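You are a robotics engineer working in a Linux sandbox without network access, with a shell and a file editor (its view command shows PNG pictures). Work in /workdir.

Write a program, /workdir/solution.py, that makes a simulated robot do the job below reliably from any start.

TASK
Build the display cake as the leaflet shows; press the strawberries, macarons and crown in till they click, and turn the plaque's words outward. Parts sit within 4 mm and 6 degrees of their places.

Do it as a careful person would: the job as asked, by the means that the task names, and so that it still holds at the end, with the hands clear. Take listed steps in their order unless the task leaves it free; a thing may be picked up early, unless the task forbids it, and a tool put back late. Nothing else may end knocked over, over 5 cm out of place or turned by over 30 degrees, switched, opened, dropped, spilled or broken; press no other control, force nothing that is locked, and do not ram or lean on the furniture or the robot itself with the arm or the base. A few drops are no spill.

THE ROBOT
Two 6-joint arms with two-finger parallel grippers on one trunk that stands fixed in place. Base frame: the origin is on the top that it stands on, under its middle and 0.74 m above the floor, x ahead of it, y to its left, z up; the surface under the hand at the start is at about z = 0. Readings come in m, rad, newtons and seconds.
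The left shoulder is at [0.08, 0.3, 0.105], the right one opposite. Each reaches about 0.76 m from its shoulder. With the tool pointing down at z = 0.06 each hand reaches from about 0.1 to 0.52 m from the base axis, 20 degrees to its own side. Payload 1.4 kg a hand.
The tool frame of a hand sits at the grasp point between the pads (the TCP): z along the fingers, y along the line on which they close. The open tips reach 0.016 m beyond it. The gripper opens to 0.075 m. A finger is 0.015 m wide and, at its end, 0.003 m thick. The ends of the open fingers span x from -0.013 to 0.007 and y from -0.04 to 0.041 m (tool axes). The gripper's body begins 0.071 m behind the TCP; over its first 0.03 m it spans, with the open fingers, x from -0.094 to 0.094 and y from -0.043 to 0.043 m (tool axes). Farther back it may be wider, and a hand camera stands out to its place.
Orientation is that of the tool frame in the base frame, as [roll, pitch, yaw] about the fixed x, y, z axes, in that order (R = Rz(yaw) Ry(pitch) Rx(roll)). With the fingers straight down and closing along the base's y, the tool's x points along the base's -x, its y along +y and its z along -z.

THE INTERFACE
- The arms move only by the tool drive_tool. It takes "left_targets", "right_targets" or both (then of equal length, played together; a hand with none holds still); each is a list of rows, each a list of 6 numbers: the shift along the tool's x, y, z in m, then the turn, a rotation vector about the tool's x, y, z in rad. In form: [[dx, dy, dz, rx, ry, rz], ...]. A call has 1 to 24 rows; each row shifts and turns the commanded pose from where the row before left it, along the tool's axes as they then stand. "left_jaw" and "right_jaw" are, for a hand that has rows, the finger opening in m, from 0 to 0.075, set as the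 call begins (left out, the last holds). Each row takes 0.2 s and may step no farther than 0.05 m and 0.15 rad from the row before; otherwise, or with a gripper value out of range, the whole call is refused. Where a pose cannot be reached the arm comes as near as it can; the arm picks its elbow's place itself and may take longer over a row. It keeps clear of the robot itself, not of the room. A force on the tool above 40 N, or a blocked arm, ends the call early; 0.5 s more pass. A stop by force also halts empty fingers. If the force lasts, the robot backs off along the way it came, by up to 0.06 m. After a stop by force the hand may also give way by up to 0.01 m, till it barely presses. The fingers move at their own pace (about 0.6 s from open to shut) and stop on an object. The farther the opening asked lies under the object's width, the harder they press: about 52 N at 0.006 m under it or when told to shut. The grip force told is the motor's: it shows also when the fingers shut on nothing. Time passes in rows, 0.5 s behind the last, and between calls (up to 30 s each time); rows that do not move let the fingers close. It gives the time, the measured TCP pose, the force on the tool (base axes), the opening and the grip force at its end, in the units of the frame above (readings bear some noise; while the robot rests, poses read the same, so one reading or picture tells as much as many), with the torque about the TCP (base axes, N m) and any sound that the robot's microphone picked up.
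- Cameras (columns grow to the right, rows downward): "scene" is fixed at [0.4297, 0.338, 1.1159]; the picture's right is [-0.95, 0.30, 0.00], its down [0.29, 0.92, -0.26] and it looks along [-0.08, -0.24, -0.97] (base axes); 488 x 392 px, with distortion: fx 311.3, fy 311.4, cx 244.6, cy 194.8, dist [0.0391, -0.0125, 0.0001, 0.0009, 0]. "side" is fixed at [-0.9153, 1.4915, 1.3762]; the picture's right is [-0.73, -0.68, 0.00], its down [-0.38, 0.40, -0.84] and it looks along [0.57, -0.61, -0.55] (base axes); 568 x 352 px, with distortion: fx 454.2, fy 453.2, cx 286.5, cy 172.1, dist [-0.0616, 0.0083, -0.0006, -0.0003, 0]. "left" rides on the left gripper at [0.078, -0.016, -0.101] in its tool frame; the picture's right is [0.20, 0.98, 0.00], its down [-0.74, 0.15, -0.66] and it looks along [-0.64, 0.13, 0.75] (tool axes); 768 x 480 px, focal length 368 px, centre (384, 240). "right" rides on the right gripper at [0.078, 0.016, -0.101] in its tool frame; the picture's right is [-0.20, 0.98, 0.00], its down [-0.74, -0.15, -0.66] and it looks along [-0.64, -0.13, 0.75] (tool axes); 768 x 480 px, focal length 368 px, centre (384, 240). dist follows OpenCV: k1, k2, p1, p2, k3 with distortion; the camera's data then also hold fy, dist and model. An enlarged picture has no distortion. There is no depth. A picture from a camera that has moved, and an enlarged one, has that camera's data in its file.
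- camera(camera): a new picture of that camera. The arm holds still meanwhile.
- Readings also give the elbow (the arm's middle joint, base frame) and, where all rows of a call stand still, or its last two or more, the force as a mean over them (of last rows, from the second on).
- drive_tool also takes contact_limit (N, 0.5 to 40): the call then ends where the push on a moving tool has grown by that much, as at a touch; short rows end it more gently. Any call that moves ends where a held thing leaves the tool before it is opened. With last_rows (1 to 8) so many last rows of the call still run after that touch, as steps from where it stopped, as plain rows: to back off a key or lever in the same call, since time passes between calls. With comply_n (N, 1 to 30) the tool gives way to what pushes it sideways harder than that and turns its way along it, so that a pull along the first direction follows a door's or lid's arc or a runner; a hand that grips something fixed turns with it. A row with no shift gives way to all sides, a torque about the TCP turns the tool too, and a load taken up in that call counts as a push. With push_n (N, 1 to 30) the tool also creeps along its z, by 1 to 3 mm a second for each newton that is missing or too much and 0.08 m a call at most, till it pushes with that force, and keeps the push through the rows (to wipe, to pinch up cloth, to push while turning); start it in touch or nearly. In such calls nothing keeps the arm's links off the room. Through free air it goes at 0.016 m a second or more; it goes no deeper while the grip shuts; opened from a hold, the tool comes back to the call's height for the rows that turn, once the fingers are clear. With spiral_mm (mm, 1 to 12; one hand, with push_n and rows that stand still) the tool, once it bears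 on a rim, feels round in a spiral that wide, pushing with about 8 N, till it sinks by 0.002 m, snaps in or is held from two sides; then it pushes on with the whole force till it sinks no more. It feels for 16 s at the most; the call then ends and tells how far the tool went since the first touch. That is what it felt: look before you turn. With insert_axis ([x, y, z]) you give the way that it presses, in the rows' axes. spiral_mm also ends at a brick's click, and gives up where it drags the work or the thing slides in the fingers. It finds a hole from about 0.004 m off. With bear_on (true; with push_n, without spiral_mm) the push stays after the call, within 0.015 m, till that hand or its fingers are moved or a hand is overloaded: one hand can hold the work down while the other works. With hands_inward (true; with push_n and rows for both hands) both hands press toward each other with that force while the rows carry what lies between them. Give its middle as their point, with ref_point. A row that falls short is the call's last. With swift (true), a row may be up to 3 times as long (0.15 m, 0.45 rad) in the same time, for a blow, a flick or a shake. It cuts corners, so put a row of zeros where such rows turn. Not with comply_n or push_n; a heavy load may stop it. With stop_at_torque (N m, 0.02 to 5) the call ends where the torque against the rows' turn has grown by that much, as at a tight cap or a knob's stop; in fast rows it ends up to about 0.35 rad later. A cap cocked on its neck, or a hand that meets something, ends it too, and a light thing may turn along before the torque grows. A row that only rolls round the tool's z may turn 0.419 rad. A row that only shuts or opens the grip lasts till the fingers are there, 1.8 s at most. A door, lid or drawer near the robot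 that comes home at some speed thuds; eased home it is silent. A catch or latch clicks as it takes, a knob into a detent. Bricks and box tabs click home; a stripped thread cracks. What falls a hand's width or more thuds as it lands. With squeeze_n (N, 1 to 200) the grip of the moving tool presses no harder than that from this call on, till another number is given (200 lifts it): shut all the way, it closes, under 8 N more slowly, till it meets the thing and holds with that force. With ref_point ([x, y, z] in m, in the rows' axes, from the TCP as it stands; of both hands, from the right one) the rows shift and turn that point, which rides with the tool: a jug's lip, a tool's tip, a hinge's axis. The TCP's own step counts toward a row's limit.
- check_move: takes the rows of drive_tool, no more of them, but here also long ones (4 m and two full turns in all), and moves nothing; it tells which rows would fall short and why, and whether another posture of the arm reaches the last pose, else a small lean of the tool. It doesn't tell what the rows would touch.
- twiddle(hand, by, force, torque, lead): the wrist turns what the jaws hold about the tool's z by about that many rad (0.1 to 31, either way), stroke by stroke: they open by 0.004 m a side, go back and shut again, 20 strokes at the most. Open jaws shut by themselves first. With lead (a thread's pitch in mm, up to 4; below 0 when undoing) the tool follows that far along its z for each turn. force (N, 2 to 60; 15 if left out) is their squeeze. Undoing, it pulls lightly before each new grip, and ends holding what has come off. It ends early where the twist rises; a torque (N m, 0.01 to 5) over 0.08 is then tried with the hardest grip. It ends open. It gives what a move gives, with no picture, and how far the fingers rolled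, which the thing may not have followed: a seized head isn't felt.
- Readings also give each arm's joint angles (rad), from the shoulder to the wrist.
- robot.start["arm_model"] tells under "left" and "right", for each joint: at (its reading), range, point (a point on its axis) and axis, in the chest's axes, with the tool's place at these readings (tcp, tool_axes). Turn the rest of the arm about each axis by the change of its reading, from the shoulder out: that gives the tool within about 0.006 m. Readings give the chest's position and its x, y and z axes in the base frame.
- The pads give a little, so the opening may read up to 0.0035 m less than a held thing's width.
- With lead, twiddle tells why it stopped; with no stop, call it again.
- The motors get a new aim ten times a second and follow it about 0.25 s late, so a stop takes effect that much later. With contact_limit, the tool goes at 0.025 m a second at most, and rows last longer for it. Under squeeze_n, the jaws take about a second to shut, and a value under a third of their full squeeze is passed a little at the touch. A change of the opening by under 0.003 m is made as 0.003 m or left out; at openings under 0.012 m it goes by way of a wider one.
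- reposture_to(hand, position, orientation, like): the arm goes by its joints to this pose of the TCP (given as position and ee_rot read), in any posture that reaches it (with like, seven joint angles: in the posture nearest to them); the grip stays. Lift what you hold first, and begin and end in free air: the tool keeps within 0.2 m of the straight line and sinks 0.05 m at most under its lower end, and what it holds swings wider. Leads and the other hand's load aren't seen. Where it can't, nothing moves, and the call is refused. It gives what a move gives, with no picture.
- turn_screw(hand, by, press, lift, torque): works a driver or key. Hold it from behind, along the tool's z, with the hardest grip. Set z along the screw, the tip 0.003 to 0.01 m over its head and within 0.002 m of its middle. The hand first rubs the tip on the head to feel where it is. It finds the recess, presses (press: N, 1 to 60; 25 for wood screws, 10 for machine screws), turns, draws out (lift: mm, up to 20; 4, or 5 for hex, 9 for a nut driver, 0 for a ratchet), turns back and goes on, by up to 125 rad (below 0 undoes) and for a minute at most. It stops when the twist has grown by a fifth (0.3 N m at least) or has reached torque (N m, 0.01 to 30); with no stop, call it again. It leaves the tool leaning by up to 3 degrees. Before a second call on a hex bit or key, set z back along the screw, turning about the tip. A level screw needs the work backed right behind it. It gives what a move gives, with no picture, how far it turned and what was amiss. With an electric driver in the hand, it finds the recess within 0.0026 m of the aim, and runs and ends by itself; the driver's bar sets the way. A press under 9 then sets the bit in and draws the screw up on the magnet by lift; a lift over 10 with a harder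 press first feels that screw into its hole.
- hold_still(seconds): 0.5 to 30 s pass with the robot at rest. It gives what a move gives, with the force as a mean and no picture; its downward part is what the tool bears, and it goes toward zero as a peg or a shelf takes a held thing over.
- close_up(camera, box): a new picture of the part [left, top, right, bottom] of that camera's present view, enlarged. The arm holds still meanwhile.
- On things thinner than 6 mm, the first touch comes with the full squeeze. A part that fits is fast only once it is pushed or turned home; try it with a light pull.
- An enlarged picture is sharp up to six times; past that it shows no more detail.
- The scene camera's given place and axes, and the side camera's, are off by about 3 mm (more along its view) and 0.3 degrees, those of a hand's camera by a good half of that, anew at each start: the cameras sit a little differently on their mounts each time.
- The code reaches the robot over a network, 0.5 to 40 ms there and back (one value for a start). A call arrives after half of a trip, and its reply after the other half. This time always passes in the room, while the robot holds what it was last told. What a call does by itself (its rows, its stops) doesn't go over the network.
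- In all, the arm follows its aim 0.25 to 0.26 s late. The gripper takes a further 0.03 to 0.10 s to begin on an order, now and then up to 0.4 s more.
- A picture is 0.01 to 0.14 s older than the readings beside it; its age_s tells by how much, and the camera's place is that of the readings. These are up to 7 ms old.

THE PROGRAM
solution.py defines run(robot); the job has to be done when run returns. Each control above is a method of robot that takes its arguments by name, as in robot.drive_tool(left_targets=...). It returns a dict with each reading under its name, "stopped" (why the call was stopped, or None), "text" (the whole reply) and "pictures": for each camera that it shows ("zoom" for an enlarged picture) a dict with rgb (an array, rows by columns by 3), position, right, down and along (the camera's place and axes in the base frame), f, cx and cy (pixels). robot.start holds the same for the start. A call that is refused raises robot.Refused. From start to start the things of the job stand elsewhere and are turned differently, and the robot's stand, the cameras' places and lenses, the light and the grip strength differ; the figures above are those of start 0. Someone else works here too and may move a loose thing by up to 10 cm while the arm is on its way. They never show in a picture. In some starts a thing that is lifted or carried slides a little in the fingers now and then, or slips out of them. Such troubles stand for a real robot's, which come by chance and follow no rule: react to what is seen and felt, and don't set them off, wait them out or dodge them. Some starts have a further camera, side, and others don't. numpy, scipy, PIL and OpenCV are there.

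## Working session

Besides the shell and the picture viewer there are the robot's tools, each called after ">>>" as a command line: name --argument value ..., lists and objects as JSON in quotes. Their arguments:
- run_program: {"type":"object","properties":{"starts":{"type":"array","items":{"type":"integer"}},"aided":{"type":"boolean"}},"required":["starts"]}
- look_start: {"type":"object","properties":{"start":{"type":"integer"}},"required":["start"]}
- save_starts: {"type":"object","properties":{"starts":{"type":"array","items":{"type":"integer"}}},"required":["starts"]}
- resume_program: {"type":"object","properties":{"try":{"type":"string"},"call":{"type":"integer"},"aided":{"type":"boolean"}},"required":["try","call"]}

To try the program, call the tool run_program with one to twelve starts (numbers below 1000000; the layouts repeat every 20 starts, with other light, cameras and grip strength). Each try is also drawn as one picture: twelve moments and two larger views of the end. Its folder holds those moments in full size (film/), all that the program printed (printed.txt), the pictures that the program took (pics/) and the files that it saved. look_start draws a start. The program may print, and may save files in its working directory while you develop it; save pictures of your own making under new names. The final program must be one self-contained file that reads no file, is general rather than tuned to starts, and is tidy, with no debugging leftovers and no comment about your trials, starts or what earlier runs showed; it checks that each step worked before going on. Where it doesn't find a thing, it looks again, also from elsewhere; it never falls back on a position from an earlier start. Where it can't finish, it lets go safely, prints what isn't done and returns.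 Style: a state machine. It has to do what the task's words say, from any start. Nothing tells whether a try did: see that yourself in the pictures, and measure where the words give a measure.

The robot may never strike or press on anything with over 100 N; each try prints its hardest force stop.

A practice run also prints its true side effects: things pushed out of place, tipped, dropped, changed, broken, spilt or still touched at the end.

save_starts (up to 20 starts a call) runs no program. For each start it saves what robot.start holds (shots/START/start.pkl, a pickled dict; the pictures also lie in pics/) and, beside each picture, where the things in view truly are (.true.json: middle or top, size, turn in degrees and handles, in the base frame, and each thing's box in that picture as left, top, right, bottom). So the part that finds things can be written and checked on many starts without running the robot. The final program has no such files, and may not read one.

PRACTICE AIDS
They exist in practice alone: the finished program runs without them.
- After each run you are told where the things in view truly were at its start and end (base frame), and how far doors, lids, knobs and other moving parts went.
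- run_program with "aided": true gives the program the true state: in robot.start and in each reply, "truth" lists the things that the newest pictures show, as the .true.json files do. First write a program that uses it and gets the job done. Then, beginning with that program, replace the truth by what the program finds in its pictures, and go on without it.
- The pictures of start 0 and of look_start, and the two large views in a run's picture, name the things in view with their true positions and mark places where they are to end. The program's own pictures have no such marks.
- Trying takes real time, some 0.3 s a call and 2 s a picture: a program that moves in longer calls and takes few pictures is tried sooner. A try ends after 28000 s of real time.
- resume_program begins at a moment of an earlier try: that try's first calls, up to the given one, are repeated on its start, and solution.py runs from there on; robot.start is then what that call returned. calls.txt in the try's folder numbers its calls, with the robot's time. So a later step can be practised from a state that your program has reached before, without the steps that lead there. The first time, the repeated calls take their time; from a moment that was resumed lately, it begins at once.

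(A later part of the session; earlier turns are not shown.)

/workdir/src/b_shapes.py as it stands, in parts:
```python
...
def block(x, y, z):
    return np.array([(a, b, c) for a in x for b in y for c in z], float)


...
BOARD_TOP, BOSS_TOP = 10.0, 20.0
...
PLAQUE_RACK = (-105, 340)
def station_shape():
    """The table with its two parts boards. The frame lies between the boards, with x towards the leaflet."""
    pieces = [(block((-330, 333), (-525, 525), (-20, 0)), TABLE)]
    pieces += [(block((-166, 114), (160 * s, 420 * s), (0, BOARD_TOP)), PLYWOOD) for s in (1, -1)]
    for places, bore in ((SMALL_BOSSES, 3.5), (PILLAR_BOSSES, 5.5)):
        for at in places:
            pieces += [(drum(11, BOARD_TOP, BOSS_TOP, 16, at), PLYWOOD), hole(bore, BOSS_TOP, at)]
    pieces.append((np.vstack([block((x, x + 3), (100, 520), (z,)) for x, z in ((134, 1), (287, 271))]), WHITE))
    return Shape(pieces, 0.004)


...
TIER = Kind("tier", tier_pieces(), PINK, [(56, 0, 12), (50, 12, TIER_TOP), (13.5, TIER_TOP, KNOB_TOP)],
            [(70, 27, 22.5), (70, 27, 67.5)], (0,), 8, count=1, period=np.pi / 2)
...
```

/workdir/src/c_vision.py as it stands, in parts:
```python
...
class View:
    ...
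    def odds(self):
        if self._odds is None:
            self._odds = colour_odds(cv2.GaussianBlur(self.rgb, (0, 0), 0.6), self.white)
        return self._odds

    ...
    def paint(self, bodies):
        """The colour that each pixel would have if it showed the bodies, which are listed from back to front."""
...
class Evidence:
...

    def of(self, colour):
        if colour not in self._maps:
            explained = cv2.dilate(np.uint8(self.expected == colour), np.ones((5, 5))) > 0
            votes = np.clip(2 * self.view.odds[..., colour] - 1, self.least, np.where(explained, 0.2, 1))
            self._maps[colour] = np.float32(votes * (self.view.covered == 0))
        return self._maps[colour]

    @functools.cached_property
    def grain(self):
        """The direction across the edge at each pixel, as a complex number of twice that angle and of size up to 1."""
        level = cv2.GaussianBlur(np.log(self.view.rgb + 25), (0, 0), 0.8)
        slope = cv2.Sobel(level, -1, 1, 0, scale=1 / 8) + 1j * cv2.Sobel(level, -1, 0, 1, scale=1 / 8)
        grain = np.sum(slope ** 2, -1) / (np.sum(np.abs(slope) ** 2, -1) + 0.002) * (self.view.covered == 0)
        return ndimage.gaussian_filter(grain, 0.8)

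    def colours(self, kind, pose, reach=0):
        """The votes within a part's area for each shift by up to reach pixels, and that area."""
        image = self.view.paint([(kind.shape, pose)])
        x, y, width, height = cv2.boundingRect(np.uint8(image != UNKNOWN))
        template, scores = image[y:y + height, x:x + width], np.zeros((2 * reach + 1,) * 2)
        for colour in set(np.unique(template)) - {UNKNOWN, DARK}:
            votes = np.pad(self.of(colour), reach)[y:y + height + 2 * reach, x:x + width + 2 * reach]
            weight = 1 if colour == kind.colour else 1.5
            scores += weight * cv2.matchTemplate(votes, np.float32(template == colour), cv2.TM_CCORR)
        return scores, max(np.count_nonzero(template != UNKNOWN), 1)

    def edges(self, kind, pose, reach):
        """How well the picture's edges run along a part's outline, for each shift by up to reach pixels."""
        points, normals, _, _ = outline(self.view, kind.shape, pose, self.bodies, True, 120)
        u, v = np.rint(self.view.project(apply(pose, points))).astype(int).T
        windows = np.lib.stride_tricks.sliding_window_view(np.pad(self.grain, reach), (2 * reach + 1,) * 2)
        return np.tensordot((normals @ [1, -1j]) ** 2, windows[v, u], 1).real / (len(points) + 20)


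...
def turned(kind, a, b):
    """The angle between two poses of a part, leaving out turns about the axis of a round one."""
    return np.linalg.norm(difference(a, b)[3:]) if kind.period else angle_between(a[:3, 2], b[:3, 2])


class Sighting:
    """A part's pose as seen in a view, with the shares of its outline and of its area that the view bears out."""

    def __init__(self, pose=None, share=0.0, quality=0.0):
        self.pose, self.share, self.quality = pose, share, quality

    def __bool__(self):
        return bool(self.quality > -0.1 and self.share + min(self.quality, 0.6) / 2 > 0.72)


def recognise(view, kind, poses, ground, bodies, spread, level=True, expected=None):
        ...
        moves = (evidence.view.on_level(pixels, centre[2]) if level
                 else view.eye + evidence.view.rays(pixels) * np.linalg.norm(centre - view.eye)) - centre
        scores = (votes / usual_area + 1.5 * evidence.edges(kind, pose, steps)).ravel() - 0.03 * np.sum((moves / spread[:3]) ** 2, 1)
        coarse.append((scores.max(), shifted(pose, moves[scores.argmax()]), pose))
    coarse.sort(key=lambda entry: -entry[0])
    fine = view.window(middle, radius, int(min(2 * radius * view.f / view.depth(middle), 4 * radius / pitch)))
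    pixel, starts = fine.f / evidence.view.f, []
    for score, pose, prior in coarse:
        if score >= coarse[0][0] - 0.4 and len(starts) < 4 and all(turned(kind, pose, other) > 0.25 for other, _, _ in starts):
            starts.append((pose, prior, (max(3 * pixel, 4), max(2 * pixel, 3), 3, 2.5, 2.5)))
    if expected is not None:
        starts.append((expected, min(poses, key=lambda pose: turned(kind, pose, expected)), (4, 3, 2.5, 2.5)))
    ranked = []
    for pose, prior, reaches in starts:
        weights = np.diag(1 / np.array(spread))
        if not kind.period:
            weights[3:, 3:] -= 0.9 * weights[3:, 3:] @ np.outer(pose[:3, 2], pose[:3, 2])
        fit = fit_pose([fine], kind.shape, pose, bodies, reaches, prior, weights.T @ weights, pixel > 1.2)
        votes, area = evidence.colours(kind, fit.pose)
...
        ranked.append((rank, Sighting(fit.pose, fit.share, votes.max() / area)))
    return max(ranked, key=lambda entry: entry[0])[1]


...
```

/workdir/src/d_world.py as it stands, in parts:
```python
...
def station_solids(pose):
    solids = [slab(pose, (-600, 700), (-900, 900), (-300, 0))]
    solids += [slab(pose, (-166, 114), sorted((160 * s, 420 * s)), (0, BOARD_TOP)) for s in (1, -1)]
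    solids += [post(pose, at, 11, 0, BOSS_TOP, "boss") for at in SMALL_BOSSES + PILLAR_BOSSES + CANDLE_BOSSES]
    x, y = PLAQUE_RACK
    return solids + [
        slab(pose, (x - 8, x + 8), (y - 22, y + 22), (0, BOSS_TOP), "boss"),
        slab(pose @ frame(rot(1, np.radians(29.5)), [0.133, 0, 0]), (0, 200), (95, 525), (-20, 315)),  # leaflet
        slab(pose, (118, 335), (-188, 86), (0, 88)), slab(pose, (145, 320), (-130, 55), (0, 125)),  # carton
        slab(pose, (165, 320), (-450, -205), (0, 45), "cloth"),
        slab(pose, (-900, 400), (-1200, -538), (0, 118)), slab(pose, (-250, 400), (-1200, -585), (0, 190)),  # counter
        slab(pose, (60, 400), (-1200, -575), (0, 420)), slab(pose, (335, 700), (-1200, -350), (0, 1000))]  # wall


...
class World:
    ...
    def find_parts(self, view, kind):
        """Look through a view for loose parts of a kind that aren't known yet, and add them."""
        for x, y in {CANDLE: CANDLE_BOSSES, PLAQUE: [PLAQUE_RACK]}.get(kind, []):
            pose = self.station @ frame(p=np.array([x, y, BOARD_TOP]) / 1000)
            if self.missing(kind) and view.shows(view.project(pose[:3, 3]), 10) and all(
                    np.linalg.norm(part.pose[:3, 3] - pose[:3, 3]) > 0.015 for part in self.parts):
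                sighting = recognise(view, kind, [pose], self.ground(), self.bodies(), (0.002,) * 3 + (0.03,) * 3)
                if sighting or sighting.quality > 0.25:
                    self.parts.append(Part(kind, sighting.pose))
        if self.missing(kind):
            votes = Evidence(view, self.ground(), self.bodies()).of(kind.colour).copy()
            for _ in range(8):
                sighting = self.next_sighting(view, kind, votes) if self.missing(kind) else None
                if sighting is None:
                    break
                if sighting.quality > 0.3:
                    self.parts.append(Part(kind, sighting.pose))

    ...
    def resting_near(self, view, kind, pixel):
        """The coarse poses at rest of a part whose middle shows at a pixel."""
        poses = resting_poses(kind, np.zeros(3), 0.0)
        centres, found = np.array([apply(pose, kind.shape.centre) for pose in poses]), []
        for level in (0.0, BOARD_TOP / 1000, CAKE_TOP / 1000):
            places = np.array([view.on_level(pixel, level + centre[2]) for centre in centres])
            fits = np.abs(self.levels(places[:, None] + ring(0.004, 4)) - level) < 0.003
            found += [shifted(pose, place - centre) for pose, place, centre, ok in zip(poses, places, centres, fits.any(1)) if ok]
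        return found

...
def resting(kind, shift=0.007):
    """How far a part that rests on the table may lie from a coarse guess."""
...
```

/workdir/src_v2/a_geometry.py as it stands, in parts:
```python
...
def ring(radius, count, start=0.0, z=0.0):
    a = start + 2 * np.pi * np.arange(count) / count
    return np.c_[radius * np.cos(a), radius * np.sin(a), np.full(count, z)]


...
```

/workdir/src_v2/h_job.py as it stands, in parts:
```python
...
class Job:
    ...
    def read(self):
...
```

View /workdir/view/a.png

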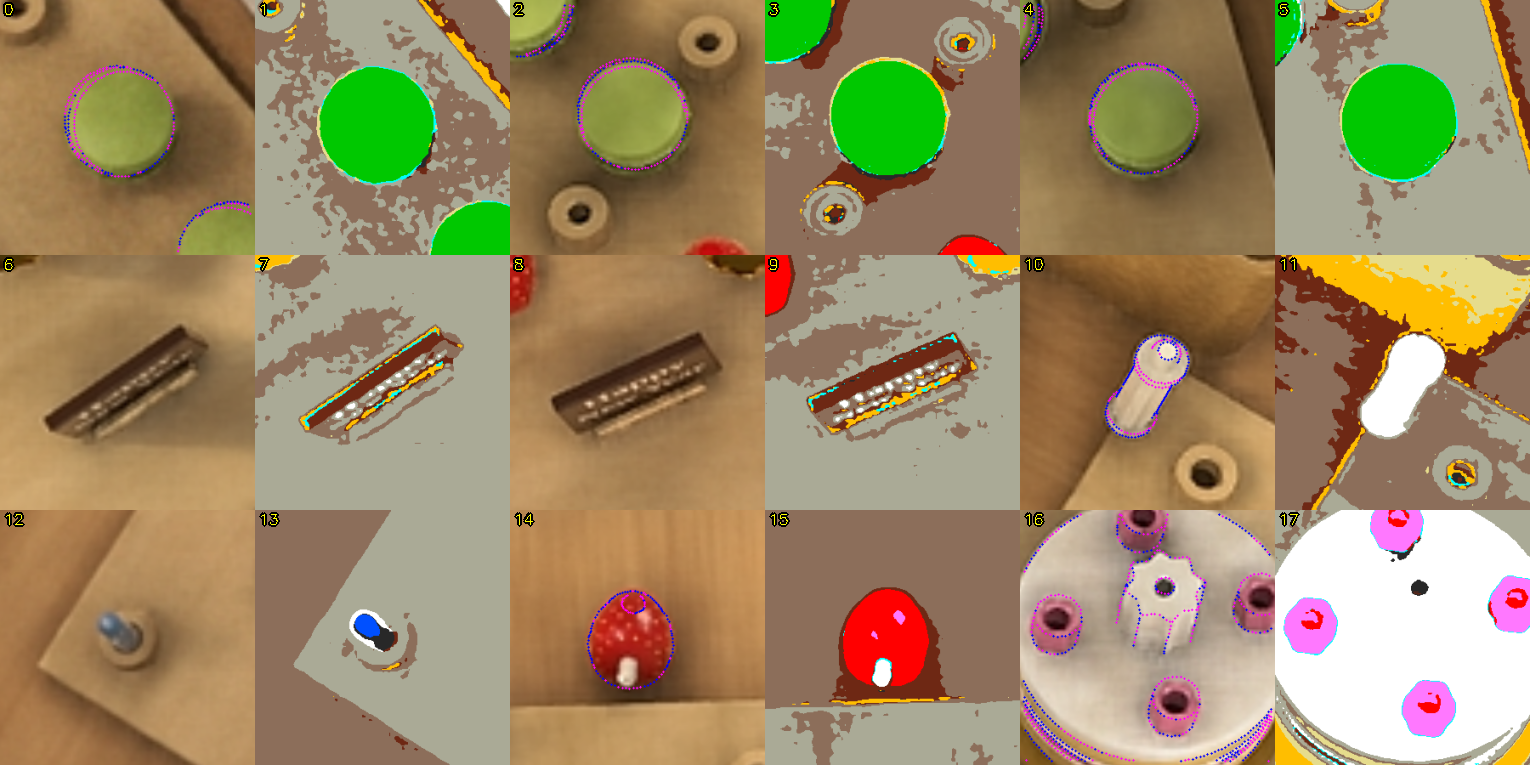

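```bash
cd /workdir; python3 - <<'E'
p='src/c_vision.py';s=open(p).read()
a=s.index("    def of(self, colour):");b=s.index("    @functools.cached_property\n    def grain")
s=s[:a]+'''    def of(self, colour):
        if colour not in self._maps:
            explained = cv2.dilate(np.uint8(self.expected == colour), np.ones((5, 5))) > 0
            marked = self.view.odds[..., WHITE] if colour in (BROWN, BLUE) else 0  # lettering and stripes
            votes = np.clip(2 * self.view.odds[..., colour] + marked - 1, self.least, np.where(explained, 0.1, 1))
            self._maps[colour] = np.float32(votes * (self.view.covered == 0))
        return self._maps[colour]

'''+s[b:]
a=s.index("    def colours(self, kind");b=s.index("    def edges(self")
s=s[:a]+'''    def colours(self, kind, pose, reach=0):
        """For each shift by up to reach pixels, the votes within a part less those just outside it; and its area."""
        image = self.view.paint([(kind.shape, pose)])
        inside = np.uint8(image != UNKNOWN)
        near, far = (cv2.dilate(inside, cv2.getStructuringElement(cv2.MORPH_ELLIPSE, (k, k))) for k in (3, 9))
        x, y, width, height = cv2.boundingRect(far)
        scores, area = np.zeros((2 * reach + 1,) * 2), max(int(inside.sum()), 1)
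        terms = [(self.of(colour), image == colour, 1 if colour == kind.colour else 1.5) for colour in set(np.unique(image)) - {UNKNOWN, DARK}]
        terms += [(np.maximum(self.of(kind.colour), 0), far > near, -area / max(np.sum(far > near), 1))] * bool(width)
        for votes, mask, weight in terms:
            scores += weight * cv2.matchTemplate(np.pad(votes, reach)[y:y + height + 2 * reach, x:x + width + 2 * reach],
                                                 np.float32(mask[y:y + height, x:x + width]), cv2.TM_CCORR)
        return scores, area

'''+s[b:]
s=s.replace("""len(starts) < 4 and all(turned(kind, pose, other) > 0.25 for other, _, _ in starts):""",
"""len(starts) < 4 and all(
                turned(kind, pose, other) > 0.25 or np.linalg.norm((pose - other)[:3, 3]) > 0.008 for other, _, _ in starts):""")
s=s.replace("rank = fit.share + 0.4 * min(votes.max() / usual_area, 0.6) + 0.03 * (pose is expected)","rank = fit.share + AW * votes.max() / usual_area + 0.03 * (pose is expected)")
s=s.replace("class Sighting:","AW=1.0\n\n\nclass Sighting:")
open(p,'w').write(s)
p='src/b_shapes.py';s=open(p).read()
s=s.replace('''    pieces.append((np.vstack([block((x, x + 3)''','''    x, y = PLAQUE_RACK
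    pieces += [(block((x + 3.5 * s, x + 7.5 * s), (y - 20, y + 20), (BOARD_TOP, BOSS_TOP)), PLYWOOD) for s in (1, -1)]
    pieces.append((np.vstack([block((x, x + 3)''')
open(p,'w').write(s)
p='src/d_world.py';s=open(p).read()
s=s.replace("if sighting or sighting.quality > 0.25:","if sighting.quality > -0.05:")
s=s.replace('''    return (shift, shift, 0.002) + ((0.01, 0.01, 0.2) if kind is TIER else (0.15, 0.15, 0.2))''','''    return (shift, shift) + ((0.0005, 0.01, 0.01, 0.2) if kind is TIER else (0.002, 0.15, 0.15, 0.2))''')
s=s.replace("places[:, None] + ring(0.004, 4)","places[:, None] + ring(0.008, 6)")
open(p,'w').write(s)
E
(python3 dev/t30.py runs/012_start0 > /tmp/a.txt &  OMP_NUM_THREADS=1 OPENBLAS_NUM_THREADS=1 python3 dev/t24.py; wait; cat /tmp/a.txt)
```

```text
0 5.6s 19 [0.9 0.9 0.5 0.9] tier [-2. -5. -5.] tilt 0/0; macaron [ 1.  0. -1.] tilt 32/0
1 20.7s 17 [1.7 0.6 0.3 0.7] 
2 5.9s 19 [0.7 0.9 0.5 0.5] tier [ 2. -5. -5.] tilt 0/0
3 5.6s 19 [0.7 0.5 0.5 0.5] pillar [  2.  -0. -10.] tilt 1/0
4 5.4s 19 [0.8 0.6 0.5 0.7] macaron [ 2.  3. -1.] tilt 36/0
5 7.5s 19 [0.8 0.6 0.5 0.7] tier [ 1. -4. -5.] tilt 0/0; plaque [209. 196. -27.] tilt 89/0
6 10.5s 18 [0.8 1.1 1.3 0.5] pillar [ 0.  1. -6.] tilt 88/87; pillar [  3.   0. -10.] tilt 1/0; pillar [  1.  -2. -10.] tilt 0/0; NONE greeting plaque; macaron [ 4.  4. -1.] tilt 34/0; macaron [ 1.  6. -1.] tilt 35/0
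7 3.8s 19 [0.8 0.5 0.5 1.3] 
8 4.0s 19 [0.7 0.5 0.5 0.6] strawberry [-2. -1.  1.] tilt 90/107; strawberry [-2. -1.  1.] tilt 91/107
9 7.4s 13 [8.5 9.1 1.8 3.6] pillar [-61. -14. -24.] tilt 85/0; pillar [-31. 204. -24.] tilt 85/0; pillar [-60. 145. -24.] tilt 85/0; pillar [ 46. 267.  13.] tilt 85/90; NONE upper tier; candle [43. 44. -0.] tilt 0/0; plaque [180. 183.  -9.] tilt 7/0; macaron [ 11.  18. -12.] tilt 2/0; strawberry [-6. -2.  2.] tilt 106/106
10 6.5s 18 [1.2 1.1 0.5 1.6] tier [ 0. -3. -5.] tilt 0/0; plaque [161. 207. -27.] tilt 89/0
11 4.0s 19 [0.8 0.6 0.5 0.7] macaron [-0. -0. -4.] tilt 31/160; strawberry [-2. -2.  2.] tilt 91/106
12 4.0s 19 [1.  0.6 0.5 1.4] strawberry [-1. -1.  2.] tilt 91/106
13 4.0s 19 [1.8 0.3 0.5 1.1] macaron [-2.  5. -1.] tilt 36/0
15 3.9s 19 [1.1 1.3 0.5 0.4] strawberry [-3.  0.  2.] tilt 90/106
16 4.8s 19 [1.1 0.6 0.6 0.8] pillar [  0.   1. -10.] tilt 0/0; plaque [165. 203. -10.] tilt 6/0; strawberry [-1. -1.  1.] tilt 87/107
17 4.2s 19 [0.9 1.1 0.6 1.5] macaron [-1.  5. -1.] tilt 38/0; strawberry [ -1.   6. -10.] tilt 109/107
18 4.9s 17 [2.4 1.1 0.5 3.1] tier [-4.  1. -5.] tilt 0/0; candle [ 54. -42.  -1.] tilt 4/0; candle [89.  9. -1.] tilt 4/0; strawberry [0. 1. 2.] tilt 91/106
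19 4.6s 19 [1.  0.5 1.3 0.9] pillar [ -2.   2. -10.] tilt 1/0; macaron [ 0.  7. -4.] tilt 39/0; macaron [-2.  4. -1.] tilt 36/0
d005_look_strawberry  e2.9 a7 sh0.92 q0.74 |  e2.9 a7 sh0.91 q0.73 |  e2.6 a8 sh0.91 q0.72
d021_held_strawberry  e1.0 a12 sh0.80 q0.73 |  e1.7 a8 sh0.80 q0.75 |  e1.5 a7 sh0.79 q0.75
d034_held_strawberry  e3.7 a5 sh0.85 q0.68 |  e2.5 a10 sh0.86 q0.65 |  e2.7 a10 sh0.84 q0.66
d100_offered_macaron  e4.9 a2 sh0.98 q0.94 |  e5.0 a3 sh0.96 q0.94 |  e4.8 a3 sh0.96 q0.94
d122_held_macaron  e0.9 a9 sh0.94 q0.91 |  e1.3 a14 sh0.93 q0.91 |  e0.9 a11 sh0.96 q0.91
d168_held_pillar NONE e0.6 a0 sh0.78 q-0.16 | NONE e0.9 a0 sh0.69 q-0.17 | NONE e0.9 a1 sh0.66 q-0.16
d173_held_pillar  e0.5 a1 sh0.80 q-0.04 | NONE e2.6 a2 sh0.63 q-0.03 |  e0.1 a1 sh0.77 q-0.04
d187_held_pillar NONE e20.3 a45 sh0.27 q0.48 | NONE e18.7 a39 sh0.34 q0.48 | NONE e20.7 a47 sh0.38 q0.51
138 bad 22 0.37s each
('strawberry', 'look') 12 share [0.83 0.87 0.92] q [0.6  0.61 0.69]
('strawberry', 'held') 24 share [0.84 0.85 0.89] q [0.63 0.63 0.68]
('strawberry', 'offered') 9 share [0.88 0.89 0.91] q [0.47 0.48 0.5 ]
('macaron', 'held') 24 share [0.72 0.74 0.76] q [0.34 0.48 0.77]
('macaron', 'look') 15 share [0.66 0.76 0.8 ] q [0.63 0.67 0.81]
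('pillar', 'look') 12 share [0.93 0.94 0.95] q [0.68 0.7  0.8 ]
('pillar', 'held') 21 share [0.63 0.78 0.86] q [-0.17 -0.04  0.33]
('pillar', 'offered') 3 share [0.89 0.9  0.91] q [0.1 0.1 0.1]
```

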